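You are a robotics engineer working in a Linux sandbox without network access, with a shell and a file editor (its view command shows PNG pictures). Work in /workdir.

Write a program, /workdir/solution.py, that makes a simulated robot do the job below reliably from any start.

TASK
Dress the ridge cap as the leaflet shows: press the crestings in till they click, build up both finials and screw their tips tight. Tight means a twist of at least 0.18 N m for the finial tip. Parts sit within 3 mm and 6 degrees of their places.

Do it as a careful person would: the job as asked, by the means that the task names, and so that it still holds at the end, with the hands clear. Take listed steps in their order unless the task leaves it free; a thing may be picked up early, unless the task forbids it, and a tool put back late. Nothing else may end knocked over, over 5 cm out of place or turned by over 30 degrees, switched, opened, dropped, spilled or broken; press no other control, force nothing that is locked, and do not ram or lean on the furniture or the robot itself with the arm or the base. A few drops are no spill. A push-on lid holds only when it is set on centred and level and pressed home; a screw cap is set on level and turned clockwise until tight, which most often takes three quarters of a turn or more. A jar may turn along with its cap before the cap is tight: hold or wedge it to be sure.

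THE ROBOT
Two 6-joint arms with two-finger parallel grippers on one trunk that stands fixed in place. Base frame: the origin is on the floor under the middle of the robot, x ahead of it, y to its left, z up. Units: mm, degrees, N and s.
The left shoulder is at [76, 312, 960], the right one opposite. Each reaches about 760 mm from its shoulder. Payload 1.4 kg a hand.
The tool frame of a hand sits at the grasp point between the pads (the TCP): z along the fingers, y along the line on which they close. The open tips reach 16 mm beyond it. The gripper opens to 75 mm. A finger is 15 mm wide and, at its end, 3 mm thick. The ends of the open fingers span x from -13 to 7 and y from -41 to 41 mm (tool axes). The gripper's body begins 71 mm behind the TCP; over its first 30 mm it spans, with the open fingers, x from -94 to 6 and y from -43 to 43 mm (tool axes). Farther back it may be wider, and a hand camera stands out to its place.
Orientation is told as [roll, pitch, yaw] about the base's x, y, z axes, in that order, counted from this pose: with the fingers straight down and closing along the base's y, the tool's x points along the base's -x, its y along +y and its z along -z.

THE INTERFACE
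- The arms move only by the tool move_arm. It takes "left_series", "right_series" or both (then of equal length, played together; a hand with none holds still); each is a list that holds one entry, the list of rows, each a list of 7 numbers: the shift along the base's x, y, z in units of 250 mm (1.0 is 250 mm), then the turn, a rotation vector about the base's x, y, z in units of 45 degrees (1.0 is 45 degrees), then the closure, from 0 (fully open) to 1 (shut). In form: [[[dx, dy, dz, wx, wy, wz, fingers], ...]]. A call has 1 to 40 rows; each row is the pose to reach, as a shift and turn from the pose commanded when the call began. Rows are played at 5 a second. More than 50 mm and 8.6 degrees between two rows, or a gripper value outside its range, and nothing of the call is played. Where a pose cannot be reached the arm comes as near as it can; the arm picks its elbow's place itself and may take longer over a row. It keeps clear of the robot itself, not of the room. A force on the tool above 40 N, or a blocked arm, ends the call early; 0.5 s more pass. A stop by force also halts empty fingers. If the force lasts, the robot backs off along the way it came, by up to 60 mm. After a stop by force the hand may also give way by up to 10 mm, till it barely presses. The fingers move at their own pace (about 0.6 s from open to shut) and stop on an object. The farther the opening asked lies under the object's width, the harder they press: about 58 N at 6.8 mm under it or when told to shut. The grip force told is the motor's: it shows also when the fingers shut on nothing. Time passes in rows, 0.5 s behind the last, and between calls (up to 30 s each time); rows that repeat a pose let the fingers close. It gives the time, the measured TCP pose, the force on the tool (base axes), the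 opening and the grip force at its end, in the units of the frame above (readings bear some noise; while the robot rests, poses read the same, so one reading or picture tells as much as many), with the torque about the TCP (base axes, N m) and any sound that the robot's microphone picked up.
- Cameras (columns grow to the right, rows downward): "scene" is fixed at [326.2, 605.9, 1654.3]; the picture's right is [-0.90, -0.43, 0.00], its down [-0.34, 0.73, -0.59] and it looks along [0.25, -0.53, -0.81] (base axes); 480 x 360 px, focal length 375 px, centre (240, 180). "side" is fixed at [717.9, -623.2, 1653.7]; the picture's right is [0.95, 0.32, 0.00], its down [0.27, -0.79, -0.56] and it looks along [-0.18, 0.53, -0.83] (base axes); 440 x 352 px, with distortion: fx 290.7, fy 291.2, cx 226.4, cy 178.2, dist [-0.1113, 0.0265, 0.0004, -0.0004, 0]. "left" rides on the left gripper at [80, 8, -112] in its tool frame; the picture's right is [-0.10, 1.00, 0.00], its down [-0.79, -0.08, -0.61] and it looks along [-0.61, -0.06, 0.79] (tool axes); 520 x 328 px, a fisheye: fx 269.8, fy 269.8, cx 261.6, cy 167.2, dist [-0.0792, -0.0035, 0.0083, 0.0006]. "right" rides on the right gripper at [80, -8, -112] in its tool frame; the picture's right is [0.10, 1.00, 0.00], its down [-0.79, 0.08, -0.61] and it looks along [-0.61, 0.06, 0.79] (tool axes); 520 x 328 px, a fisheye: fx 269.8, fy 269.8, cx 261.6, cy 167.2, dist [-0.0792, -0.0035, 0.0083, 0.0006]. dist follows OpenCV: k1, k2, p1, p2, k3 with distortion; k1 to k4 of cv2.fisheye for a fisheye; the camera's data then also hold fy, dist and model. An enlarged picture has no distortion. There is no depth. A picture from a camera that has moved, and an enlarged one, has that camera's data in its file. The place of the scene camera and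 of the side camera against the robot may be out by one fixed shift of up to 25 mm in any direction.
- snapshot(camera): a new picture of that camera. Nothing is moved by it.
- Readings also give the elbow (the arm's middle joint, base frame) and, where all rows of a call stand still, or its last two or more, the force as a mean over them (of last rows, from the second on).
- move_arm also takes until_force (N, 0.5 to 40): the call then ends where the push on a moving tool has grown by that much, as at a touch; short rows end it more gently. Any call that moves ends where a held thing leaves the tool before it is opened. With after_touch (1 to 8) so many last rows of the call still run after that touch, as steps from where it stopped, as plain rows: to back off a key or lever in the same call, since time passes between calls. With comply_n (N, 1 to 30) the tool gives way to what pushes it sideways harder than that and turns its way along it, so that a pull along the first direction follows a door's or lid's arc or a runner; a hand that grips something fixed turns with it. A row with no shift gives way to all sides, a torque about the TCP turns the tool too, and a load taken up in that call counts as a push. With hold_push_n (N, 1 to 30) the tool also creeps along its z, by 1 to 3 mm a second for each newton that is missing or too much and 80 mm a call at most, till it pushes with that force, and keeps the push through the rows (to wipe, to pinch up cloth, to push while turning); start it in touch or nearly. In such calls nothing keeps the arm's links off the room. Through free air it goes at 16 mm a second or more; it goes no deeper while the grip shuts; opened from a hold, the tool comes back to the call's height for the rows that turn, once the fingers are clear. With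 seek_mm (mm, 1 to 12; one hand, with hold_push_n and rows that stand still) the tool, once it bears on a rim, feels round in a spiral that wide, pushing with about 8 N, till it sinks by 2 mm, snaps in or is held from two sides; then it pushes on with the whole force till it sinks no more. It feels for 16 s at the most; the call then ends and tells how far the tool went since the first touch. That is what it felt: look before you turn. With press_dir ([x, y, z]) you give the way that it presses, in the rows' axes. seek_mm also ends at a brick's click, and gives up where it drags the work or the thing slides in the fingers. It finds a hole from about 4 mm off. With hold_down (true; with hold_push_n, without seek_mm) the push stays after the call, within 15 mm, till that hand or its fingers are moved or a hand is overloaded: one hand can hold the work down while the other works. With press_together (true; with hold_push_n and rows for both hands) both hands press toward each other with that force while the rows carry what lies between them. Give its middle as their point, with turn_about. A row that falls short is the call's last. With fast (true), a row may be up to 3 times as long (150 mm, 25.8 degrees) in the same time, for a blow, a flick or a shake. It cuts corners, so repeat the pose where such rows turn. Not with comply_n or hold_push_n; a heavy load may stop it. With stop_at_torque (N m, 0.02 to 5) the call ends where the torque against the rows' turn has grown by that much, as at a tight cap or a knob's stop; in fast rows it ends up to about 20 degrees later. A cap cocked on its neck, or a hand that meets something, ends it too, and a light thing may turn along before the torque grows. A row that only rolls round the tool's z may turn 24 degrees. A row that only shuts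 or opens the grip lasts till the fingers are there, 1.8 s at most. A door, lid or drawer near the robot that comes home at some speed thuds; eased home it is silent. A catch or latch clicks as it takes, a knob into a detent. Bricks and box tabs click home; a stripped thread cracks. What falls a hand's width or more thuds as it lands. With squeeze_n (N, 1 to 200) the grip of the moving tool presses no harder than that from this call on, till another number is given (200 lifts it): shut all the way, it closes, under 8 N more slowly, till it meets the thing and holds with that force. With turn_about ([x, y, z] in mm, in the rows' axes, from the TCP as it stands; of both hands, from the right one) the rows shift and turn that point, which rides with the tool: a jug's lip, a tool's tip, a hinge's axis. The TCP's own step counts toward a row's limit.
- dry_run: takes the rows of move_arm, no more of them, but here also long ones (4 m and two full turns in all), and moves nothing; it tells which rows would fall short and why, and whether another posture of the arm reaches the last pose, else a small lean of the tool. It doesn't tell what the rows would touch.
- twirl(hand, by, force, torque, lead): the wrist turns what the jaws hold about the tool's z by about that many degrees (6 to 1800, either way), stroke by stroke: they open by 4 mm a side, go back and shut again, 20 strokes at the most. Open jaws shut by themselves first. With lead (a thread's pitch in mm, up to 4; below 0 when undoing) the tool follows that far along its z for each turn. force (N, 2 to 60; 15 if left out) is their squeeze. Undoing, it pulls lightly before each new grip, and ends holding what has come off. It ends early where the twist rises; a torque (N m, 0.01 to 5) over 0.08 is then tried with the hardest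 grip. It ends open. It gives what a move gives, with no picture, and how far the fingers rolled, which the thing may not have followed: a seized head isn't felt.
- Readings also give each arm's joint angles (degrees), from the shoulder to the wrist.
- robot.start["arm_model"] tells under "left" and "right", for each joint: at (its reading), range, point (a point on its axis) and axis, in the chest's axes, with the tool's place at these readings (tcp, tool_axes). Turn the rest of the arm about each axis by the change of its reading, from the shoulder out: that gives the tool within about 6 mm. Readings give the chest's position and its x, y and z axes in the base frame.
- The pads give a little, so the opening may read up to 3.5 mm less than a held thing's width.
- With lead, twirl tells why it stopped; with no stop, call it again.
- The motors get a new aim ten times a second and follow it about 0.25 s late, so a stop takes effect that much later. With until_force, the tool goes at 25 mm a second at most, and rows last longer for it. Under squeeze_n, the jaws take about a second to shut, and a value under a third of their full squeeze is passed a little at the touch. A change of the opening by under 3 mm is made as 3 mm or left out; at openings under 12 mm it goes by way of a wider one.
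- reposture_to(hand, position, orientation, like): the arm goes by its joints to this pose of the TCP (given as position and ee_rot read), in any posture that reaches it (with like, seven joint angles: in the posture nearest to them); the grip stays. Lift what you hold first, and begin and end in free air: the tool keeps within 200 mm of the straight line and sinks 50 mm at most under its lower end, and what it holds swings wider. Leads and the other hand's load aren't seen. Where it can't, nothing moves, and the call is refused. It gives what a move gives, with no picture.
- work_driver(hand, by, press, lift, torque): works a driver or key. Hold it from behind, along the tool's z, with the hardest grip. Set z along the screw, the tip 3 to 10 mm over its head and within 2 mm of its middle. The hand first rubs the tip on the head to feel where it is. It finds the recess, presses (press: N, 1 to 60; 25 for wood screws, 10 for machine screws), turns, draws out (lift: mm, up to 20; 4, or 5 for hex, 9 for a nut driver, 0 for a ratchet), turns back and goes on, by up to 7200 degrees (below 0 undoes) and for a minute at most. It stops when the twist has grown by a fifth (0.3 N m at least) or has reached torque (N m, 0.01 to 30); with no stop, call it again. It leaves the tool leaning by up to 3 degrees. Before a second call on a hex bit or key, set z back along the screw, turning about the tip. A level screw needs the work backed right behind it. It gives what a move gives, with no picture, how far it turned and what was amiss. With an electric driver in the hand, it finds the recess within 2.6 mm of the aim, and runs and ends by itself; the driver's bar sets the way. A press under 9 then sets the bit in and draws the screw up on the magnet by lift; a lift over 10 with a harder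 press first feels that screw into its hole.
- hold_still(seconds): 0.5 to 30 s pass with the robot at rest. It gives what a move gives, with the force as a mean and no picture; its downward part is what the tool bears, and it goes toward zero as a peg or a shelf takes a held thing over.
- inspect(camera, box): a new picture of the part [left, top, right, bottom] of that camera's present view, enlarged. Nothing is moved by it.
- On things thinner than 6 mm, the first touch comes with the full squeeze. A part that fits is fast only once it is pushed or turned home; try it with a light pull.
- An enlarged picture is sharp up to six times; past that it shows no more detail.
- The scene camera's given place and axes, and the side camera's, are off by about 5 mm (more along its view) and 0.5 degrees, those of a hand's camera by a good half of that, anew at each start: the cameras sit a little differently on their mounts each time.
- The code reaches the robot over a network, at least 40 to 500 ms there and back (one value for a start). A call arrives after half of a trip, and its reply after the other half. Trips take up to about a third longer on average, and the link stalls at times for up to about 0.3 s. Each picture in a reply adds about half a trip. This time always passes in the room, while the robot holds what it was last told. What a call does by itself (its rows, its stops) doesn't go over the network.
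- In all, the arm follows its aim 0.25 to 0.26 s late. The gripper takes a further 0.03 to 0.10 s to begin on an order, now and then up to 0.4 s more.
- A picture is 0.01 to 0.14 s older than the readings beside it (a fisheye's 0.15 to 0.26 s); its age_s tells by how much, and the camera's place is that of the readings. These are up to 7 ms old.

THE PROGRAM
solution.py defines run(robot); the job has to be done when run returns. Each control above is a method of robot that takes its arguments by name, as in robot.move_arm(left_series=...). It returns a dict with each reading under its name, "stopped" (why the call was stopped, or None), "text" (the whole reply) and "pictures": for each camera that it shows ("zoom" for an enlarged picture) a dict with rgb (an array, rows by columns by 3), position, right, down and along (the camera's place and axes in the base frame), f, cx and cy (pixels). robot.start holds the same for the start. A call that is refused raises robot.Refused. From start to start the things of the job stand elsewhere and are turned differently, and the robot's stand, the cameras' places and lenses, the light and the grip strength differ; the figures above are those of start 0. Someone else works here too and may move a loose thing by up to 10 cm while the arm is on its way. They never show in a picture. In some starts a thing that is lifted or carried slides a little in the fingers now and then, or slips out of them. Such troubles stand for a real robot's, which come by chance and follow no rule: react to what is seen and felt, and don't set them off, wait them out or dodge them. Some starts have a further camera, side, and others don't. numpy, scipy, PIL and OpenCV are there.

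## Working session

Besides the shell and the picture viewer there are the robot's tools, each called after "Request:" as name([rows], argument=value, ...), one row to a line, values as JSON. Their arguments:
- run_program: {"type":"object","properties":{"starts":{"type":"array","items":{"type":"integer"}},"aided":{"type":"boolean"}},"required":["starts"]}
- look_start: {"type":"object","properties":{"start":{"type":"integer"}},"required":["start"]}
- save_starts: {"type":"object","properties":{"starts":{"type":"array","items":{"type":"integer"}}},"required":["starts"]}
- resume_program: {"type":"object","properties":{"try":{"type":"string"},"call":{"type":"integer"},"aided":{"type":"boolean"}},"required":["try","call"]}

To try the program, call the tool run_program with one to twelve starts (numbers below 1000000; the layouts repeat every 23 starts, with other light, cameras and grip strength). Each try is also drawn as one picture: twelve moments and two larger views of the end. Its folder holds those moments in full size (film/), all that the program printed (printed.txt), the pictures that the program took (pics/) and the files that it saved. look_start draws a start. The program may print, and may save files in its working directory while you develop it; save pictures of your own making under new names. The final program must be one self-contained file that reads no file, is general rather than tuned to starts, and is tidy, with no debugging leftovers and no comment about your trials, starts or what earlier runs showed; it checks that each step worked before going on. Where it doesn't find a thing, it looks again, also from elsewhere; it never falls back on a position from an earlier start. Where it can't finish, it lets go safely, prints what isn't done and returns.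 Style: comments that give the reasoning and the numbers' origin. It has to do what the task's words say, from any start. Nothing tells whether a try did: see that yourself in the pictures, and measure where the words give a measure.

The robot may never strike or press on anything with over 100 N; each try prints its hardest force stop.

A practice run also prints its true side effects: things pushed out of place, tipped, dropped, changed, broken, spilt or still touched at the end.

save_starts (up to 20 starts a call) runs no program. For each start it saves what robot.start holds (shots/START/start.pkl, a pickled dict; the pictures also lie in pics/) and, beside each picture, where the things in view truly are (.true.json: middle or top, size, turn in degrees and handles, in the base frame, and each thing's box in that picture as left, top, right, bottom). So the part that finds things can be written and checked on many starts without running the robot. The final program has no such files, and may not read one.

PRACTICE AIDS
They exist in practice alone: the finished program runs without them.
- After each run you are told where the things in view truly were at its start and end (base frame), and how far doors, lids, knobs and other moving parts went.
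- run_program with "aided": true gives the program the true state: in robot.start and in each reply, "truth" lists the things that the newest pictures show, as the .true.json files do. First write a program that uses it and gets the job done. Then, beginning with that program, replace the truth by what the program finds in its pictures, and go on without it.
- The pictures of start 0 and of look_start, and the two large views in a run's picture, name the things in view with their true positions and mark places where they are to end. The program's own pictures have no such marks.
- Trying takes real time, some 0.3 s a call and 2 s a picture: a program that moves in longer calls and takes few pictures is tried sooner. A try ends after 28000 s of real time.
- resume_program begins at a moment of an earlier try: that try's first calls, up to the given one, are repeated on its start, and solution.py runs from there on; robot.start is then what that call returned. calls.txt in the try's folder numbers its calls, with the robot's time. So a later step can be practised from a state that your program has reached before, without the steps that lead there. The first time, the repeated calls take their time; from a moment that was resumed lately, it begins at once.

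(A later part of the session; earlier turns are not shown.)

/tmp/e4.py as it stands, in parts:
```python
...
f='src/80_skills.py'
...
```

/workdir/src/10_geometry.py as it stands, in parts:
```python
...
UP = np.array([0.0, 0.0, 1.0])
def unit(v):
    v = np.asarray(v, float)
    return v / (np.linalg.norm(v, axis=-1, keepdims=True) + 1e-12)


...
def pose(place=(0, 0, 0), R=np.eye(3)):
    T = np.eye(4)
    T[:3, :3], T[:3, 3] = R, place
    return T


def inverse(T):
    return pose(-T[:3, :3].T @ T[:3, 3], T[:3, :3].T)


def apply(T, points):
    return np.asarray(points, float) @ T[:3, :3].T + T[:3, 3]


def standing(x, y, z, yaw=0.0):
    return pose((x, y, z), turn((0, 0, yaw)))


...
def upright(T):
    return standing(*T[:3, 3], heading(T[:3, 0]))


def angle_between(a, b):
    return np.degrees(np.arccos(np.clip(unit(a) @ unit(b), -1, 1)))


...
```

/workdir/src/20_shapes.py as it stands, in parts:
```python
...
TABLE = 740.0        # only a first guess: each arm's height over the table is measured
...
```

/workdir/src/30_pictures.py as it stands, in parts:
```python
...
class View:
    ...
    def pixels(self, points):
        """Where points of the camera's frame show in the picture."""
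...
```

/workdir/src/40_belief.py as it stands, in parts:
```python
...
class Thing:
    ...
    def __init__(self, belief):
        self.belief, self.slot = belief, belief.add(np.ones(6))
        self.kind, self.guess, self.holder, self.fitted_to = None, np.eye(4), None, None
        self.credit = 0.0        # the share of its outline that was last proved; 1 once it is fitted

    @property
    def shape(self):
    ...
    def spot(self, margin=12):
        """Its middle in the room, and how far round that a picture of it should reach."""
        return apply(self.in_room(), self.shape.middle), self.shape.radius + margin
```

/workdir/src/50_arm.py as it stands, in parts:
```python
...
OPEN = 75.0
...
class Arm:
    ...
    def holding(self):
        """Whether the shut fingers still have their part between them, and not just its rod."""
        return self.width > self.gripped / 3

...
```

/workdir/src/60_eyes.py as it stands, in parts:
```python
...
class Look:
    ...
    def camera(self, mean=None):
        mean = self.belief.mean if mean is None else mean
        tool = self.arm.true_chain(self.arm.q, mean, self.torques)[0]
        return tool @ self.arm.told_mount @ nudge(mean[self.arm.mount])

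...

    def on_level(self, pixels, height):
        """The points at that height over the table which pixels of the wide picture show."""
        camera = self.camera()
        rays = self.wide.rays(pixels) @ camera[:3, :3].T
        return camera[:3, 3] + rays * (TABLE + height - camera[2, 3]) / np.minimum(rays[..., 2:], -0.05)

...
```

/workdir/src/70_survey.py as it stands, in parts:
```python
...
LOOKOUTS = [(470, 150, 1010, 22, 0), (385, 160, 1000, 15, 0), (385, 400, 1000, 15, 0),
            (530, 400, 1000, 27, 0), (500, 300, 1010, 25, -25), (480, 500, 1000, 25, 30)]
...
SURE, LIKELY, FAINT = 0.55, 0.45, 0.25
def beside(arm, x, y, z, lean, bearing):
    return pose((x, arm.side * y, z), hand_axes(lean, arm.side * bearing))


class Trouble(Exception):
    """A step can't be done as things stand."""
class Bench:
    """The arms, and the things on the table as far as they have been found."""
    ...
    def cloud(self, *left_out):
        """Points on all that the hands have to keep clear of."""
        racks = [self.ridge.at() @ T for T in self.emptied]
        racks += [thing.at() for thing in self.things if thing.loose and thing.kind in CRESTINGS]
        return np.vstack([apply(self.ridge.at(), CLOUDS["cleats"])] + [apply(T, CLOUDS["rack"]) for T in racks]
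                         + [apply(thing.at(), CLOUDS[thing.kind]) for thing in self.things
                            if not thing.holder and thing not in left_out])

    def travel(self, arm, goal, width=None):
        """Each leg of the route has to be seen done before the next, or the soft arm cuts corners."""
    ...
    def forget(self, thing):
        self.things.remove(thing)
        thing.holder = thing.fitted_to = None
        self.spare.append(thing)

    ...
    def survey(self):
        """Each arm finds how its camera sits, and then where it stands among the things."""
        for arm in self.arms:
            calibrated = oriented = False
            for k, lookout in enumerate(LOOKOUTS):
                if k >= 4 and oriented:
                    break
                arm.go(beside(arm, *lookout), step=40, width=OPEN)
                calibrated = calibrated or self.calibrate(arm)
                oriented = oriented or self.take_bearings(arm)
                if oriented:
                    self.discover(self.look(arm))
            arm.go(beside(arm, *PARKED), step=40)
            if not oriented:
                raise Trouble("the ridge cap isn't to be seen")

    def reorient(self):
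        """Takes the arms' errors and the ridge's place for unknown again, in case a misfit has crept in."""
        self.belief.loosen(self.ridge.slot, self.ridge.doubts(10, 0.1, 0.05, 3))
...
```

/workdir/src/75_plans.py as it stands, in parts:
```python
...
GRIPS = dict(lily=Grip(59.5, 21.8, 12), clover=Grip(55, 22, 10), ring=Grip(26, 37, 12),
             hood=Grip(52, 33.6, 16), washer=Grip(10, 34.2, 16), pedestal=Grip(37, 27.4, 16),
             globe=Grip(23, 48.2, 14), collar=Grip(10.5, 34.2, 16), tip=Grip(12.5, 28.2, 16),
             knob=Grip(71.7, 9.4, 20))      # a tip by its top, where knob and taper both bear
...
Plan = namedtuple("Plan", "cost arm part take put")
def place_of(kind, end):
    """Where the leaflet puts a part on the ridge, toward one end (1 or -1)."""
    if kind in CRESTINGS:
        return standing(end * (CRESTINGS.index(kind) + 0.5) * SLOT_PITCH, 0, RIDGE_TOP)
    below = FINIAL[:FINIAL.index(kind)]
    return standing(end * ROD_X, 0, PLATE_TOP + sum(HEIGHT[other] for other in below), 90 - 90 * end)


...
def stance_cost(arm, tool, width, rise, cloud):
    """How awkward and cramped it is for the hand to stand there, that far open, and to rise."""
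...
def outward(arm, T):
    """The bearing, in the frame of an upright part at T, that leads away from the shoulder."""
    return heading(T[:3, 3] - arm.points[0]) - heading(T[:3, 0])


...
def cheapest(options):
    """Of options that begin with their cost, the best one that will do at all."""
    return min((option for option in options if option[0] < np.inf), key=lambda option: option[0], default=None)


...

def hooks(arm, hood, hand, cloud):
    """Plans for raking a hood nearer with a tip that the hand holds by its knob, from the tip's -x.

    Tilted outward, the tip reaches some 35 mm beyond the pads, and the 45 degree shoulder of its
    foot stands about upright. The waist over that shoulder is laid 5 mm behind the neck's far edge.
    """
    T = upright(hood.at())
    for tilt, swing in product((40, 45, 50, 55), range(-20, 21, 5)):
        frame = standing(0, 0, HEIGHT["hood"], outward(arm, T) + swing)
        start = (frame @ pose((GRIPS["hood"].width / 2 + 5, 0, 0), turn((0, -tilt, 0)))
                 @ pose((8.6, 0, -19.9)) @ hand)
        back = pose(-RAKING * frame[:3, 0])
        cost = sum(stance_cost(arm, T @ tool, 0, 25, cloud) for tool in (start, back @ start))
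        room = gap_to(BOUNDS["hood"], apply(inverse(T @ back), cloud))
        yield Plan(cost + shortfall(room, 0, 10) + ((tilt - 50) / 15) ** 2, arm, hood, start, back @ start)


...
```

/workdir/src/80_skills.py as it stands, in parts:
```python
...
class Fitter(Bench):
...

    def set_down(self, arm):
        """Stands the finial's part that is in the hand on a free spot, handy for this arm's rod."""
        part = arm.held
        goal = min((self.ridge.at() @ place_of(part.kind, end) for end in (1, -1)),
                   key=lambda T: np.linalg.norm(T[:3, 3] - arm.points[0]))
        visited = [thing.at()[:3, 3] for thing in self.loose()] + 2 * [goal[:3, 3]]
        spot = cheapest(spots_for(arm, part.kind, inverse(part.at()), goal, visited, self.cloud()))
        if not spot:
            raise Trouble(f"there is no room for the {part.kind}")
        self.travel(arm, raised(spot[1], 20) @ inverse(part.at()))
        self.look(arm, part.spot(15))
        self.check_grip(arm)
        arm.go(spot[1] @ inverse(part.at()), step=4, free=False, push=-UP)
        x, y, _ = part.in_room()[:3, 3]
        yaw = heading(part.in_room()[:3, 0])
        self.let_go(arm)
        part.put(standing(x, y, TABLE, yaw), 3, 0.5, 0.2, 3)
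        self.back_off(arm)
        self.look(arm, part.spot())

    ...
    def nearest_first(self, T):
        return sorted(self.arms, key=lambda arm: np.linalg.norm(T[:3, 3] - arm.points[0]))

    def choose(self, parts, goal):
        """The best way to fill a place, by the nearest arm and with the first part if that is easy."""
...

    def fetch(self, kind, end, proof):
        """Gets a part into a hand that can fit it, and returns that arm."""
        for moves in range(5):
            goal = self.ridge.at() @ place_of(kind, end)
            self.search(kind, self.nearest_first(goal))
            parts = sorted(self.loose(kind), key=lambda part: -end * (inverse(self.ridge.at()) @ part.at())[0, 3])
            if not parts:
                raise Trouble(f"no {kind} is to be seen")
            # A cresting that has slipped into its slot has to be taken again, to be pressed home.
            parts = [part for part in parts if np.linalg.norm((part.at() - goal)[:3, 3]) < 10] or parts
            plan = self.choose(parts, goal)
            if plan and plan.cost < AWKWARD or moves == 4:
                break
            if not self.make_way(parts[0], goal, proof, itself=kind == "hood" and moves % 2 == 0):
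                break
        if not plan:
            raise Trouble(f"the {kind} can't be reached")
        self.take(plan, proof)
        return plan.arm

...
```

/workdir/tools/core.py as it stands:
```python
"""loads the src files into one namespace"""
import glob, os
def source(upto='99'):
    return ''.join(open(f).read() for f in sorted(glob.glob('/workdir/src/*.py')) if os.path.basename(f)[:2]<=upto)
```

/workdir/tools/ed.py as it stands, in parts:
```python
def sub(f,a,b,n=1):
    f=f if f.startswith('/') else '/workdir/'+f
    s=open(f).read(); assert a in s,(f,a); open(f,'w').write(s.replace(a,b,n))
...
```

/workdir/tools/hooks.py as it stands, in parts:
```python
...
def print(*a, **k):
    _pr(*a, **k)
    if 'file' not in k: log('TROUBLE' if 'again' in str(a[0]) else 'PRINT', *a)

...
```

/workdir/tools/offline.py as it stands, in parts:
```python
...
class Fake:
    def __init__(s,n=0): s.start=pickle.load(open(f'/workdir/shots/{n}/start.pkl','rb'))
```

View /workdir/runs/050_start70/film.png

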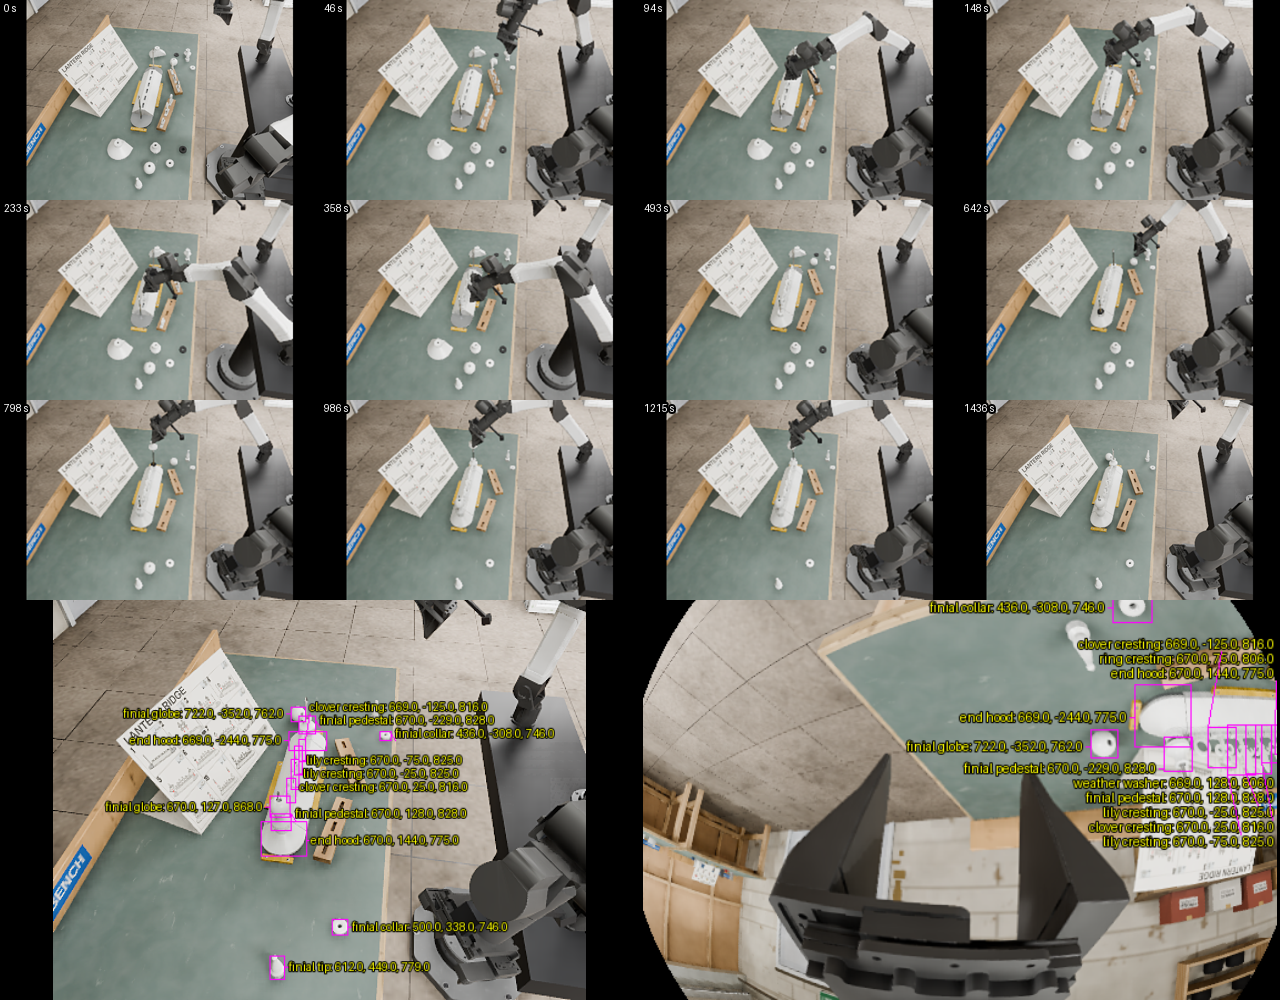

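```bash
cd /workdir; ./F 050_start70 700 830 220 | cut -c1-230 | head -150; sed -n 150,200p tools/hooks.py
```

```text
[702 1004s] FITTED globe 1 [-0.34 0.1 -0.1 0.05 -0.08 0. ] proof 0.73 TRUE [670, 127, 868] yaw 93 tilt 0 z [846, 890] err [-4.93 -5.11 -1.28]
[702 1009s] PLAN globe right 0.53 lean 47.5 [ 550.76 -330.87 740.28] bearing -20
[707 1016s] sight globe 0.93
[711 1020s] sight globe 0.91
[713 1021s] settle [ 1.04 -0.04 -2.66 0. 0.19 0.09] -> [ 0.8 -0.45 0.29 0.06 0.14 -0.02] tries 2 J3 115
[716 1024s] sight globe 0.89
[717 1024s] settle [ 0.84 -0.03 -4.95 0.03 0.19 0.03] -> [ 0.81 0.16 -0.36 0.02 0.08 0.11] tries 1 J3 115
[722 1030s] TAKEN globe w 42.6 in-hand off [-0.07 0.1 -1.42] [-1.13 -0.34 0.01] TRUE [559, -327, 805] yaw -85 tilt 0 z [782, 827] err [-7.35 -3.76 -0.35]
[723 1033s] EXTRA {'heard': 'thud', 'stopped in row 6 (right hand)': 'the held thing left the tool'}
[723 1033s] TROUBLE Trying again: the globe isn't in the hand.
[731 1040s] ident ('globe', array([ 618., -511., 740.]), '0.78') [ 619. -513. 765.]
[733 1050s] PLAN globe right 0.48 lean 47.5 [ 618.09 -511. 739.59] bearing -20
[738 1056s] sight globe 0.82
[742 1059s] sight globe 0.70
[744 1061s] settle [ 0.3 1.99 -2.3 0.13 0.08 0.27] -> [-1.26 0.71 -0.56 -0.11 0.39 -0.37] tries 2 J3 84
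[747 1063s] sight globe 0.79
[748 1064s] settle [-0.7 0.87 -5.93 -0.09 0.39 -0.3 ] -> [ 0.85 -0.06 0.14 -0.09 -0.14 -0.05] tries 1 J3 84
[753 1069s] TAKEN globe w 45.1 in-hand off [-0.06 0. -0.33] [0.04 0.03 0.02] TRUE [624, -504, 800] yaw -150 tilt 115 z [763, 837] err [-9.08 -5.4 0.7 ]
[766 1086s] settle [ 1.4 -1.08 0.66 0.02 0.3 -0.33] -> [ 0.54 -0.17 -1.08 0.29 0.26 0.04] tries 3 J3 58
[773 1093s] settle [ 1.42 0.16 -0.18 0.3 0.38 0. ] -> [-0.63 -0.08 -0.96 0.24 0.63 0.14] tries 4 J3 58
[776 1096s] LINED globe off [-0.24 0.89 79.64] [ 1.03 -0.1 0.01] F [-2.1, 0.1, -1.7] w 45.1 J3 58 TRUE [670, -228, 947] yaw -120 tilt 115 z [911, 984] err [-6.76 -5.39 -0.01]
[784 1114s] settle [ 1.29 -1.14 -0.66 -0.02 -0.01 -0.14] -> [ 0.11 -0.76 1.45 0.04 -0.02 -0.06] tries 1 J3 55
[788 1117s] settle [-1.47 -1.07 -1.79 0.09 0.39 -0.11] -> [-0.08 0.23 -0.83 0.19 0.13 0.07] tries 1 J3 55
[791 1123s] LINED globe off [-0.86 0.45 80.7 ] [ 0.07 -0.04 0.13] F [-3.4, -1, -1.3] w 45.1 J3 54 TRUE [670, -227, 949] yaw -120 tilt 116 z [912, 985] err [-6.75 -5.66 -0.9 ]
[798 1138s] LINED globe off [-0.76 -0.93 78.64] [-0.05 -0.02 0.11] F [1.2, -0.1, -0.1] w 45.1 J3 55 TRUE [669, -227, 946] yaw -120 tilt 116 z [910, 983] err [-7.05 -5.85 0.03]
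[807 1156s] settle [ 0.94 -0.96 -4.96 0.02 -0.03 -0.11] -> [ 0.05 -0.33 -1.6 0.21 -0.09 -0.15] tries 2 J3 54
[810 1159s] LINED globe off [-0.68 0.38 80.7 ] [ 0.06 -0.17 0.26] F [-0.8, -0.6, -0.8] w 45.1 J3 53 TRUE [670, -228, 948] yaw -120 tilt 116 z [912, 985] err [-6.64 -4.87 0.1 ]
[819 1176s] settle [-1.25 -1.09 -3.16 0. 0.15 -0.13] -> [-0.1 -0.03 -0.5 0.11 -0.21 -0.02] tries 2 J3 53
[822 1179s] LINED globe off [-0.75 -0.14 79.46] [-0.13 -0.09 0.13] F [-3.7, -0.5, -1.1] w 44.8 J3 53 TRUE [670, -228, 947] yaw -120 tilt 116 z [911, 984] err [-7.07 -4.86 -0.14]
[825 1187s] TROUBLE Trying again: the globe won't go in.
[826 1190s] REORIENT [664.14 -56.16 740.13]
        c = np.array(d['centre']); L = SEEN.setdefault(d['name'], [])
        if not L or min(np.linalg.norm(c - e) for e in L) > 4:
            if DEV['n'] > 80 and not any(h in d['name'].replace('cresting', '') for h in held): log('MOVED', d['name'], c, 'yaw', d['yaw'], 'tilt', d.get('tilt'))
            L.append(c)
_pg = Proxy.__getattr__
def _g(s, name):
    f = _pg(s, name)
    def g(**k):
        r = f(**k)
        if r.get('truth'): watch(r['truth'])
        return r
    return g
Proxy.__getattr__ = _g
_bi = Bench.__init__
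def _b(self, robot): _bi(self, robot); DEV['b'] = self; watch(robot.start.get('truth') or [])
Bench.__init__ = _b
_lk = Bench.look
def _l(self, arm, *spots):
    H = arm.held and arm.held.at(); r = _lk(self, arm, *spots); DEV['proof'] = r.proof
    import sys; f = sys._getframe(1)
    if f.f_code.co_name == 'sight': log('  sight', f.f_locals['part'].kind, '%.2f' % r.proof[f.f_locals['part']])
    if arm.held:
        E = inverse(H) @ arm.held.at()
        if np.linalg.norm(E[:3, 3]) > 1.5 or np.linalg.norm(turn_of(E)) > 2.5 or r.proof[arm.held] < .4: log('INHAND', arm.held.kind, E[:3, 3], turn_of(E), 'q %.2f' % r.proof[arm.held], 'w', arm.width, tru(arm.held))
    if f.f_code.co_name == 'measure': log('  tip h %.1f' % self.off_place(f.f_locals['tip'], f.f_locals['place'])[2], 'ridge', self.ridge.at()[:3, 3], tru(f.f_locals['tip']))
    return r
Bench.look = _l
trace(Fitter, 'tighten', lambda b, r, arm, arc: log('TIGHTEN', r, arm.twist, len(arc)))
trace(Fitter, 'screw', lambda b, r, arm, tip, place: log('SCREWED h %.1f' % (inverse(b.ridge.at() @ place) @ tip.at())[2, 3], tru(tip)))
def fitted(b, kind, end): return any(t.kind == kind and t.fitted_to and np.sign(t.guess[0, 3]) == end for t in b.things)
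def go_on(b, kinds=CRESTINGS + FINIAL):
    for kind in kinds:
        for end in (1, -1):
            if not fitted(b, kind, end): b.fill(kind, end)
def few_strokes(n):
    global STROKES; STROKES = n; f = Fitter.screw
    def g(*a):
        try: f(*a)
        except Trouble as e:
            if 'tight' not in str(e): raise
    Fitter.screw = g
_run = run
def run(robot):
    try: pickle.dump(dict(robot.start), open('start.pkl', 'wb')); _run(Proxy(robot))
    except Exception: log(traceback.format_exc())
    finally: dump()
trace(Fitter, 'rake', lambda b, r, t, p, *a: log('RAKED', p.part.at()[:3, 3], heading(p.part.at()[:3, 0]), tru(p.part)), lambda b, t, p, *a: (log('RAKE', p.cost, p.part.at()[:3, 3], heading(p.part.at()[:3, 0])), save(b, 'rake%d' % DEV['n'])))
```

```bash
cd /workdir; for d in runs/0*; do if grep -q "left the tool" $d/log.txt 2>/dev/null; then echo "== $d"; grep -n -B1 -A2 "left the tool" $d/log.txt | grep -v "  fit" | cut -c1-190; fi; done | head -120; cat tools/mont.py; cat tools/relook.py; cat tools/offline.py | head -60
```

```text
== runs/031_start0
3-[1131 875s] stroke 0 h 3.51 TRUE [671.0, 128.0, 945.0] yaw 179.0 tilt 0 z [905.0, 984.0] err [-9.6   5.24 -0.56] [2.39 2.52 5.01]
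4:[1133 904s] EXTRA {'stopped in row 16 (left hand)': 'the held thing left the tool; the commanded pose is now the measured one'}
5:[1133 904s]     stopped in row 16 (left hand): the held thing left the tool; the commanded pose is now the measured one bearing -154.61939502377368 F [2.5, 1.5, 1.2] M [-0.02, 0.04, -0.03]
6-[1133 904s] CHECKPOINT turned 1133
== runs/034_start1
300-[361 381s] INHAND clover [ 0.17 -0.08 -0.11] [0.17 0.13 0.05] q 0.34 w 19.2 TRUE [678.0, 21.0, 843.0] yaw -92.0 tilt 16 z [805.0, 881.0] err [-13.11  -5.03  -3.31]
301:[363 384s] EXTRA {'stopped in row 2 (left hand)': 'the held thing left the tool; the commanded pose is now the measured one'}
302-[365 385s]   settle [-7.23  4.66 -6.46  1.2   2.54 -0.3 ] -> [ 2.36  0.11  2.33 -0.04  0.11 -0.15] tries 4 J3 63
== runs/041_start5
337-[430 677s] TAKEN hood w 33.1 in-hand off [ 0.32  2.29 -0.83] [ 0.64 -0.41  0.  ] TRUE [677.0, 265.0, 798.0] yaw 93.0 tilt 2 z [769.0, 827.0] err [-5.6  -1.53  0.07]
338:[431 680s] EXTRA {'stopped in row 7 (left hand)': 'the held thing left the tool; the commanded pose is now the measured one'}
339-[431 680s] TROUBLE Trying again: the hood isn't in the hand.
340-[431 680s] CHECKPOINT trouble431 431
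== runs/042_start6
308-[413 557s]   settle [-1.29 -1.84 -6.96 -0.98 -0.48 -0.22] -> [-0.11  0.39 -0.53 -0.26 -0.13 -0.43] tries 3 J3 77
309:[415 560s] EXTRA {'stopped in row 7 (left hand)': 'the held thing left the tool; the commanded pose is now the measured one'}
310-[415 560s] TROUBLE Trying again: the hood isn't in the hand.
311-[415 560s] CHECKPOINT trouble415 415
== runs/043_start7
488-[667 991s]   settle [-0.55 -0.47 -5.94  0.32  0.59  0.16] -> [-1.28 -0.18  0.08  0.23  0.88  0.07] tries 3 J3 98
489:[669 994s] EXTRA {'stopped in row 7 (left hand)': 'the held thing left the tool; the commanded pose is now the measured one'}
490-[669 994s] TROUBLE Trying again: the globe isn't in the hand.
491-[669 994s] CHECKPOINT trouble669 669
== runs/045_start5
269-[350 519s] TAKEN hood w 30.8 in-hand off [-0.16  0.52 -0.3 ] [ 0.44 -0.07 -0.45] TRUE [679.0, 265.0, 800.0] yaw 93.0 tilt 1 z [772.0, 828.0] err [-10.04   2.95  -0.48]
270:[351 522s] EXTRA {'stopped in row 6 (left hand)': 'the held thing left the tool; the commanded pose is now the measured one'}
271-[351 522s] TROUBLE Trying again: the hood isn't in the hand.
272-[351 522s] CHECKPOINT trouble351 351
== runs/046_start51
379-[504 794s] TAKEN washer w 32.2 in-hand off [0.11 0.49 0.19] [-0.15 -0.06 -0.  ] TRUE [478.0, 236.0, 788.0] yaw 88.0 tilt 0 z [783.0, 792.0] err [-7.16  1.7  -0.51]
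380:[505 797s] EXTRA {'heard': 'thud', 'stopped in row 7 (left hand)': 'the held thing left the tool; the commanded pose is now the measured one'}
381-[505 797s] TROUBLE Trying again: the washer isn't in the hand.
382-[505 797s] CHECKPOINT trouble505 505
== runs/046_start52
333-[442 664s]   settle [-0.41  1.07 -5.99  0.39  0.34  0.57] -> [ 0.82 -0.65 -0.95 -0.25 -0.22 -0.24] tries 3 J3 71
334:[444 667s] EXTRA {'stopped in row 7 (left hand)': 'the held thing left the tool; the commanded pose is now the measured one'}
335-[444 667s] TROUBLE Trying again: the hood isn't in the hand.
336-[444 667s] CHECKPOINT trouble444 444
== runs/046_start55
435-[599 885s] TAKEN hood w 33.0 in-hand off [ 0.4  -1.9   1.24] [-0.56 -0.72 -0.15] TRUE [702.0, -437.0, 805.0] yaw -90.0 tilt 1 z [777.0, 833.0] err [3.06 7.58 0.2 ]
436:[600 888s] EXTRA {'stopped in row 6 (right hand)': 'the held thing left the tool; the commanded pose is now the measured one'}
437-[600 888s] TROUBLE Trying again: the hood isn't in the hand.
438-[600 888s] CHECKPOINT trouble600 600
== runs/050_start70
535-[722 1030s] TAKEN globe w 42.6 in-hand off [-0.07  0.1  -1.42] [-1.13 -0.34  0.01] TRUE [559.0, -327.0, 805.0] yaw -85.0 tilt 0 z [782.0, 827.0] err [-7.35 -3.76 -0.35]
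536:[723 1033s] EXTRA {'heard': 'thud', 'stopped in row 6 (right hand)': 'the held thing left the tool; the commanded pose is now the measured one'}
537-[723 1033s] TROUBLE Trying again: the globe isn't in the hand.
538-[723 1033s] CHECKPOINT trouble723 723
== runs/050_start73
425-[583 814s]   settle [ 2.27 -0.22 -5.14 -0.01 -0.05  0.21] -> [-0.26  0.34  0.19  0.18  0.86  0.15] tries 2 J3 44
426:[586 817s] EXTRA {'stopped in row 1 (right hand)': 'the held thing left the tool; the commanded pose is now the measured one'}
== runs/050_start74
297-[410 637s] TAKEN hood w 33.0 in-hand off [ 0.45 -1.38 -0.49] [-0.2  -0.38 -0.01] TRUE [679.0, 264.0, 799.0] yaw 93.0 tilt 1 z [770.0, 827.0] err [-8.76  0.94 -0.44]
298:[411 639s] EXTRA {'stopped in row 6 (left hand)': 'the held thing left the tool; the commanded pose is now the measured one'}
299-[411 639s] TROUBLE Trying again: the hood isn't in the hand.
300-[411 639s] CHECKPOINT trouble411 411
--
321-[449 687s] TAKEN hood w 32.6 in-hand off [ 0.53 -0.88 -0.83] [-0.19 -0.46  0.08] TRUE [684.0, 269.0, 795.0] yaw 93.0 tilt 2 z [766.0, 824.0] err [-9.71  0.3   0.09]
322:[450 690s] EXTRA {'stopped in row 6 (left hand)': 'the held thing left the tool; the commanded pose is now the measured one'}
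323-[450 690s] TROUBLE Trying again: the hood isn't in the hand.
324-[450 690s] CHECKPOINT trouble450 450
== runs/050_start80
461-[614 920s]   settle [ 0.76  0.92 -5.12  0.01  0.04 -0.02] -> [-0.33  0.   -0.53  0.15  0.35  0.16] tries 3 J3 89
462:[616 922s] EXTRA {'stopped in row 7 (left hand)': 'the held thing left the tool; the commanded pose is now the measured one'}
463-[616 922s] TROUBLE Trying again: the pedestal isn't in the hand.
464-[616 922s] CHECKPOINT trouble616 616
--
481-[643 959s]   settle [-0.34 -0.57 -5.25 -0.75  0.25 -0.37] -> [ 0.04  0.53 -0.33  0.78  0.53  0.15] tries 3 J3 67
482:[645 962s] EXTRA {'stopped in row 7 (left hand)': 'the held thing left the tool; the commanded pose is now the measured one'}
483-[645 962s] TROUBLE Trying again: the pedestal isn't in the hand.
484-[645 962s] CHECKPOINT trouble645 645
import sys, cv2, numpy as np
def mont(files, out, cols=2, scale=1.0, label=True):
    ims=[]
    for f in files:
        im=cv2.imread(f) if isinstance(f,str) else f
        if scale!=1: im=cv2.resize(im,None,fx=scale,fy=scale,interpolation=cv2.INTER_CUBIC if scale>1 else cv2.INTER_AREA)
        if label and isinstance(f,str):
            im=im.copy(); cv2.putText(im,'/'.join(f.split('/')[-3:]).replace('pics/','').replace('.png',''),(3,12),0,0.4,(0,255,255),1)
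        ims.append(im)
    h=max(i.shape[0] for i in ims); w=max(i.shape[1] for i in ims)
    rows=(len(ims)+cols-1)//cols
    o=np.zeros((rows*h,cols*w,3),np.uint8)
    for k,i in enumerate(ims):
        o[k//cols*h:k//cols*h+i.shape[0],k%cols*w:k%cols*w+i.shape[1]]=i
    cv2.imwrite(out,o)
if __name__=='__main__':
    mont(sys.argv[4:],sys.argv[1],int(sys.argv[2]),float(sys.argv[3]))
exec(open('/workdir/tools/recs.py').read())
def relook(b,P,r):
    """a Look as it was just after a recorded fit"""
    a=b.arms[r['arm']!='left']; a.q,a.way,a.width,a.told_mount=r['q'],r['way'],r['width'],r['told_mount']
    b.belief.mean=r['mean'].copy(); b.belief.cov=np.diag(np.minimum(r['sig0'],1.0)**2*.3+1e-8)
    pool={t.slot[0]:t for t in [b.ridge]+b.spare}; things=[]; tg=[]
    for k,s,g,h,t in r['things']:
        th=pool[s[0]]; th.kind,th.guess,th.fitted_to=k,g,None; th.holder=h and b.arms[h!='left']; things.append(th)
        if t: tg.append(th)
    L=Look.__new__(Look); L.arm,L.belief,L.things=a,b.belief,things; L.views=[view_of(P,n,p) for n,p in r['views']]; L.wide=L.views[0]
    L.torques=a.weight_torques(a.q); L.quality,L.seen,L.proof={}, {}, {}; b.things=things
    return L,tg
import sys, os; sys.path.insert(0,'/workdir/tools'); os.environ['OMP_NUM_THREADS']='1'
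import core, pickle, json
exec(core.source())
from mont import mont
np.set_printoptions(precision=2,suppress=True,linewidth=200)
class Fake:
    def __init__(s,n=0): s.start=pickle.load(open(f'/workdir/shots/{n}/start.pkl','rb'))
```

```bash
cd /workdir; ls runs/050_start70/pics | awk -F_ '$1>=724 && $1<=760' | grep png | tr '\n' ' '; ls runs/050_start70/pics | wc -l; ls runs/050_start70/o07[2-5]*.jpg | tr '\n' ' '
```

```text
724_left.png 725_zoom.png 731_left.png 732_zoom.png 737_left.png 738_zoom.png 741_left.png 742_zoom.png 747_left.png 748_zoom.png 755_left.png 756_zoom.png 824
runs/050_start70/o0721.jpg runs/050_start70/o0722.jpg runs/050_start70/o0730.jpg runs/050_start70/o0731.jpg runs/050_start70/o0737.jpg runs/050_start70/o0738.jpg runs/050_start70/o0741.jpg runs/050_start70/o0742.jpg runs/050_start70/o0746.jpg runs/050_start70/o0747.jpg runs/050_start70/o0752.jpg runs/050_start70/o0753.jpg runs/050_start70/o0758.jpg runs/050_start70/o0759.jpg 
```

```bash
cd /workdir; cd runs/050_start70; python3 ../../tools/mont.py /workdir/v/m.png 4 0.6 o0731.jpg o0738.jpg o0742.jpg o0747.jpg o0753.jpg o0759.jpg o0722.jpg o0707.jpg; python3 -c "
import cv2;print(cv2.imread('o0731.jpg').shape)"
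```

```text
(520, 520, 3)
```

View /workdir/v/m.png

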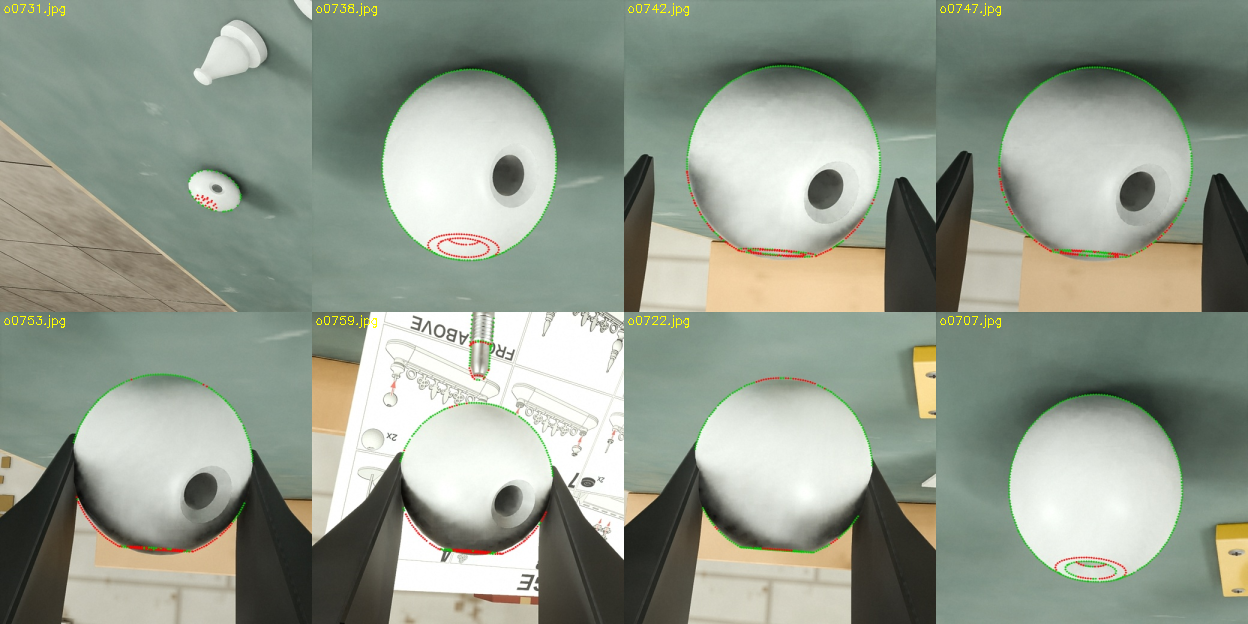

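```bash
cd /workdir; cp -r src /tmp/src_bak6; cat tools/core.py tools/recs.py tools/ed.py; cat > /tmp/reach.py <<'E'
exec(open('/workdir/tools/offline.py').read())
b=Bench.__new__(Bench); f=Fake(0); f.Refused=Exception; Bench.__init__(b,f)
a=b.arms[1]; print(a.limits, a.points[0])
cl=np.zeros((1,3))
for r in (400,450,500,550,600,650,700):
    T=standing(a.points[0][0]+r,-330,TABLE)
    print('r',r)
    for lean in (-10,0,10,20,30,40,50,55):
        print('  lean',lean,' '.join('%4.1f'%stance_cost(a,T@holding('globe',lean,s),62,15,cl) for s in range(-90,91,15)))
E
python3 /tmp/reach.py
```

```text
"""loads the src files into one namespace"""
import glob, os
def source(upto='99'):
    return ''.join(open(f).read() for f in sorted(glob.glob('/workdir/src/*.py')) if os.path.basename(f)[:2]<=upto)
exec(open('/workdir/tools/offline.py').read())
import glob
def pics_of(run):
    """call number -> picture file"""
    calls=[l.split() for l in open(run+'/calls.txt')]; ns=[int(c[0]) for c in calls if c[-1] in('snapshot','inspect')]
    fs=[f for f in sorted(glob.glob(run+'/pics/*.png'),key=lambda f:int(os.path.basename(f).split('_')[0])) if not os.path.basename(f).startswith('000_')]
    return dict(zip(ns[-len(fs):],fs))
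def bench_of(run):
    f=Fake(); f.start=pickle.load(open(run+'/start.pkl','rb')); return Bench(f)
def rec_scene(b,r):
    """camera pose and things (kind, pose in camera frame) of a recorded fit"""
    a=b.arms[r['arm']!='left']; m=r['mean']; hand=inverse(r['told_mount']@nudge(m[a.mount])); room=hand@inverse(r['tool'])
    return [(k,(hand if h else room)@g@nudge(m[s]),h) for k,s,g,h,t in r['things'] if h in(None,r['arm'])]
def view_of(P,n,p): return View(dict(p,rgb=cv2.imread(P[n])[...,::-1].copy()))
def rectify(v,T,y,x0,x1,z0,z1,s=10):
    X,Z=np.meshgrid(np.arange(x0,x1,1/s),np.arange(z1,z0,-1/s)); Y=y(X,Z) if callable(y) else np.full_like(X,y)
    at=v.pixels(apply(T,np.stack([X,Y,Z],-1))).astype(np.float32); im=cv2.remap(v.rgb[...,::-1],at[...,0],at[...,1],cv2.INTER_CUBIC).copy()
    for x in range(x0,x1,5):
        for z in range(z0,z1,5): cv2.circle(im,((x-x0)*s,(z1-z)*s),1,(0,0,255) if x%10==0 and z%10==0 else (255,0,0),-1)
    for x in range(x0,x1,10): cv2.putText(im,str(x),((x-x0)*s,12),0,.4,(0,0,255))
    for z in range(z0,z1,10): cv2.putText(im,str(z),(0,(z1-z)*s),0,.4,(0,0,255))
    return im
def sub(f,a,b,n=1):
    f=f if f.startswith('/') else '/workdir/'+f
    s=open(f).read(); assert a in s,(f,a); open(f,'w').write(s.replace(a,b,n))
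def cut(f,a,b,new):
    f=f if f.startswith('/') else '/workdir/'+f
    s=open(f).read(); i=s.index(a); j=s.index(b,i) if b else len(s); open(f,'w').write(s[:i]+new+s[j:])
[[-148.  -88.    2.  -88.    2. -118.]
 [ 173.  118.  175.   88.  178.  118.]] [  59.94 -300.01  919.2 ]
r 400
  lean -10  0.0  0.0  0.0  0.0  0.0  0.0  0.0  0.0  0.0  0.0  0.0  0.0  0.0
  lean 0  0.0  0.0  0.0  0.0  0.0  0.0  0.0  0.0  0.0  0.0  0.0  0.0  0.0
  lean 10  0.0  0.0  0.0  0.0  0.0  0.0  0.0  0.0  0.0  0.0  0.0  0.0  0.0
  lean 20  0.0  0.0  0.0  0.0  0.0  0.0  0.0  0.0  0.0  0.0  0.0  0.0  0.0
  lean 30  0.1  0.1  0.1  0.0  0.0  0.0  0.0  0.0  0.0  0.1  0.1  0.1  0.1
  lean 40  0.2  0.2  0.1  0.1  0.0  0.0  0.0  0.0  0.1  0.1  0.2  0.2  0.7
  lean 50  0.4  0.3  0.2  0.2  0.1  0.0  0.0  0.0  0.1  0.2  0.3  0.3  inf
  lean 55  1.9  1.0  1.0  0.9  0.8  0.7  0.7  0.7  0.8  0.9  1.0  1.0  inf
r 450
  lean -10  0.0  0.0  0.4  2.0  inf  inf  inf  inf  3.7  0.9  0.1  0.0  0.0
  lean 0  0.0  0.0  0.0  0.0  0.0  0.1  0.1  0.0  0.0  0.0  0.0  0.0  0.0
  lean 10  0.0  0.0  0.0  0.0  0.0  0.0  0.0  0.0  0.0  0.0  0.0  0.0  0.0
  lean 20  0.0  0.0  0.0  0.0  0.0  0.0  0.0  0.0  0.0  0.0  0.0  0.0  0.0
  lean 30  0.1  0.1  0.1  0.0  0.0  0.0  0.0  0.0  0.0  0.1  0.1  0.1  0.1
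  lean 40  0.2  0.2  0.1  0.1  0.0  0.0  0.0  0.0  0.1  0.1  0.2  0.2  0.4
  lean 50  0.3  0.3  0.2  0.2  0.1  0.0  0.0  0.0  0.1  0.2  0.3  0.3  inf
  lean 55  1.5  1.0  1.0  0.9  0.8  0.7  0.7  0.7  0.8  0.9  1.0  1.0  inf
r 500
  lean -10  1.0  inf  inf  inf  inf  inf  inf  inf  inf  inf  inf  2.9  0.3
  lean 0  0.5  1.5  3.7  inf  inf  inf  inf  inf  inf  inf  2.4  0.9  0.2
  lean 10  0.3  0.3  0.3  0.3  0.3  0.3  0.3  0.3  0.3  0.3  0.3  0.3  0.3
  lean 20  0.3  0.0  0.0  0.0  0.0  0.0  0.0  0.0  0.0  0.0  0.0  0.1  0.5
  lean 30  0.4  0.1  0.1  0.0  0.0  0.0  0.0  0.0  0.0  0.1  0.1  0.1  1.1
  lean 40  0.7  0.2  0.1  0.1  0.0  0.0  0.0  0.0  0.1  0.1  0.2  0.2  3.4
  lean 50  1.7  0.3  0.2  0.1  0.1  0.0  0.0  0.0  0.1  0.2  0.3  0.3  inf
  lean 55  4.2  1.0  1.0  0.9  0.8  0.7  0.7  0.7  0.8  0.9  1.0  1.0  inf
r 550
  lean -10  inf  inf  inf  inf  inf  inf  inf  inf  inf  inf  inf  inf  inf
  lean 0  inf  inf  inf  inf  inf  inf  inf  inf  inf  inf  inf  inf  inf
  lean 10  inf  inf  inf  inf  inf  inf  inf  inf  inf  inf  inf  inf  inf
  lean 20  inf  inf  inf  1.8  1.0  0.7  0.6  0.8  1.2  2.4  inf  inf  inf
  lean 30  inf  inf  0.5  0.0  0.0  0.0  0.0  0.0  0.0  0.1  1.3  inf  inf
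  lean 40  inf  2.0  0.1  0.1  0.0  0.0  0.0  0.0  0.1  0.1  0.3  inf  inf
  lean 50  inf  1.4  0.2  0.1  0.1  0.0  0.0  0.0  0.1  0.2  0.3  inf  inf
  lean 55  inf  2.0  1.0  0.9  0.8  0.7  0.7  0.7  0.8  0.9  1.0  inf  inf
r 600
  lean -10  inf  inf  inf  inf  inf  inf  inf  inf  inf  inf  inf  inf  inf
  lean 0  inf  inf  inf  inf  inf  inf  inf  inf  inf  inf  inf  inf  inf
  lean 10  inf  inf  inf  inf  inf  inf  inf  inf  inf  inf  inf  inf  inf
  lean 20  inf  inf  inf  inf  inf  inf  inf  inf  inf  inf  inf  inf  inf
  lean 30  inf  inf  inf  inf  2.7  1.3  1.1  1.6  inf  inf  inf  inf  inf
  lean 40  inf  inf  inf  0.6  0.0  0.0  0.0  0.0  0.1  1.5  inf  inf  inf
  lean 50  inf  inf  1.6  0.1  0.1  0.0  0.0  0.0  0.1  0.2  inf  inf  inf
  lean 55  inf  inf  1.5  0.9  0.8  0.7  0.7  0.7  0.8  0.9  4.3  inf  inf
r 650
  lean -10  inf  inf  inf  inf  inf  inf  inf  inf  inf  inf  inf  inf  inf
  lean 0  inf  inf  inf  inf  inf  inf  inf  inf  inf  inf  inf  inf  inf
  lean 10  inf  inf  inf  inf  inf  inf  inf  inf  inf  inf  inf  inf  inf
  lean 20  inf  inf  inf  inf  inf  inf  inf  inf  inf  inf  inf  inf  inf
  lean 30  inf  inf  inf  inf  inf  inf  inf  inf  inf  inf  inf  inf  inf
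  lean 40  inf  inf  inf  inf  inf  3.1  2.4  inf  inf  inf  inf  inf  inf
  lean 50  inf  inf  inf  inf  0.4  0.0  0.0  0.1  0.9  inf  inf  inf  inf
  lean 55  inf  inf  inf  2.2  0.8  0.7  0.7  0.7  0.9  inf  inf  inf  inf
r 700
  lean -10  inf  inf  inf  inf  inf  inf  inf  inf  inf  inf  inf  inf  inf
  lean 0  inf  inf  inf  inf  inf  inf  inf  inf  inf  inf  inf  inf  inf
  lean 10  inf  inf  inf  inf  inf  inf  inf  inf  inf  inf  inf  inf  inf
  lean 20  inf  inf  inf  inf  inf  inf  inf  inf  inf  inf  inf  inf  inf
  lean 30  inf  inf  inf  inf  inf  inf  inf  inf  inf  inf  inf  inf  inf
  lean 40  inf  inf  inf  inf  inf  inf  inf  inf  inf  inf  inf  inf  inf
  lean 50  inf  inf  inf  inf  inf  inf  inf  inf  inf  inf  inf  inf  inf
  lean 55  inf  inf  inf  inf  inf  3.2  2.5  4.2  inf  inf  inf  inf  inf
```

```bash
cd /workdir; cat > /tmp/e1.py <<'E'
from ed import *
sub('src/40_belief.py','''        self.credit = 0.0        # the share of its outline that was last proved; 1 once it is fitted
''','''        self.credit = 0.0        # the share of its outline that was last proved; 1 once it is fitted
        self.undisturbed = False       # whether it is known to stand as it was laid out
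''')
sub('src/60_eyes.py','''    def on_level(self, pixels, height):''','''    def mouth_scores(self, globe, bores):
        """How well the last enlarged picture agrees with a globe's bore running in each direction.

        A mouth is a spot 9 mm wide and 20 mm from the middle, less than half as bright as what is
        round it. Where it would be seen edge on, the picture tells nothing and the score is 0.
        """
        view, room = self.views[-1], inverse(self.camera())
        middle, bores = apply(room, globe.spot()[0]), bores @ room[:3, :3].T
        facing = -bores @ unit(middle)
        mm = view.focal[0] / np.linalg.norm(middle)
        grey = cv2.GaussianBlur(view.rgb.mean(2).astype(np.float32), (0, 0), 1.5 * mm)
        darkness = 1 - grey / (cv2.morphologyEx(grey, cv2.MORPH_CLOSE, np.ones((int(14 * mm),) * 2)) + 1)
        at = view.pixels(middle + 20 * bores * np.sign(facing)[:, None])
        columns, rows = np.clip(at, 0, view.size - 1).astype(int).T
        return facing ** 4 * (darkness[rows, columns] - 0.2)

    def on_level(self, pixels, height):''')
sub('src/70_survey.py','''        thing.holder = thing.fitted_to = None
''','''        thing.holder, thing.fitted_to, thing.undisturbed = None, None, False
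''')
sub('src/70_survey.py','''                raise Trouble("the ridge cap isn't to be seen")
''','''                raise Trouble("the ridge cap isn't to be seen")
        for thing in self.things:
            thing.undisturbed = True
''')
sub('src/75_plans.py','''def hooks(arm, hood, hand, cloud):''','''def tilt_of(axis):
    return min(angle_between(axis, UP), angle_between(axis, -UP))


def turnings(arm, globe, bore, cloud):
    """Plans for taking a globe at one lean of the hand and setting it down at another, which brings
    its bore nearer to the vertical. Its two ends are alike, so either may come to be on top."""
    T, width = upright(globe.at()), GRIPS["globe"].width + GRIPS["globe"].spare
    for lean, swing in product(range(10, 56, 5), range(-70, 71, 10)):
        take = holding("globe", lean, outward(arm, T) + swing)
        cost, in_hand = stance_cost(arm, T @ take, width, 15, cloud), bore @ (T @ take)[:3, :3]
        for put in (holding("globe", other, 0) for other in range(10, 51, 5)):
            yield Plan(cost + tilt_of(put[:3, :3] @ in_hand) / 10, arm, globe, take, put)


def hooks(arm, hood, hand, cloud):''')
sub('src/80_skills.py','''    def set_down(self, arm):
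        """Stands the finial's part that is in the hand on a free spot, handy for this arm's rod."""
        part = arm.held
        goal = min((self.ridge.at() @ place_of(part.kind, end) for end in (1, -1)),
                   key=lambda T: np.linalg.norm(T[:3, 3] - arm.points[0]))
''','''    def set_down(self, arm, close_by=False):
        """Stands the finial's part that is in the hand on a free spot, handy for this arm's rod or
        close by the shoulder."""
        part = arm.held
        rods = [self.ridge.at() @ place_of(part.kind, end) for end in (1, -1)]
        goal = pose(arm.points[0]) if close_by else min(rods, key=lambda T: np.linalg.norm(T[:3, 3] - arm.points[0]))
''')
sub('src/80_skills.py','''    def fetch(self, kind, end, proof):''','''    def find_bore(self, arm, globe):
        """The direction of a globe's bore. If no lookout shows its mouth, that is the one which is
        hidden best from all of them."""
        bores = unit(np.random.default_rng(0).normal(size=(3000, 3)))
        scores = np.zeros(len(bores))
        for lookout in LOOKOUTS:
            self.travel(arm, beside(arm, *lookout), OPEN)
            look = self.look(arm, globe.spot())
            if look.seen[globe] > 60 and look.quality[globe] > LIKELY:
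                scores += look.mouth_scores(globe, bores)
            if scores.max() > 0.05:
                break
        return bores[scores.argmax()]

    def stand_up(self, globe, proof):
        """Turns a globe that may have rolled till it stands on one of its flats.

        It drops onto a flat by itself once its bore is within 24 degrees of the vertical.
        """
        for _ in range(6):
            arm = self.nearest_first(globe.at())[0]
            bore = self.find_bore(arm, globe)
            if tilt_of(bore) < 12:
                globe.undisturbed = True
                return
            plan = cheapest(turnings(arm, globe, bore, self.cloud(globe)))
            if not plan:
                raise Trouble("the globe has rolled out of reach")
            self.take(plan, proof)
            self.set_down(arm, close_by=True)
        raise Trouble("the globe won't stand up")

    def fetch(self, kind, end, proof):''')
sub('src/80_skills.py','''            plan = self.choose(parts, goal)
''','''            for part in parts:
                if kind == "globe" and not part.undisturbed:
                    self.stand_up(part, proof)
            plan = self.choose(parts, goal)
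''')
E
PYTHONPATH=tools python3 /tmp/e1.py; grep -n "undisturbed" src/*
```

```text
src/40_belief.py:43:        self.undisturbed = False       # whether it is known to stand as it was laid out
src/70_survey.py:215:        thing.holder, thing.fitted_to, thing.undisturbed = None, None, False
src/70_survey.py:275:            thing.undisturbed = True
src/80_skills.py:197:                globe.undisturbed = True
src/80_skills.py:217:                if kind == "globe" and not part.undisturbed:
```

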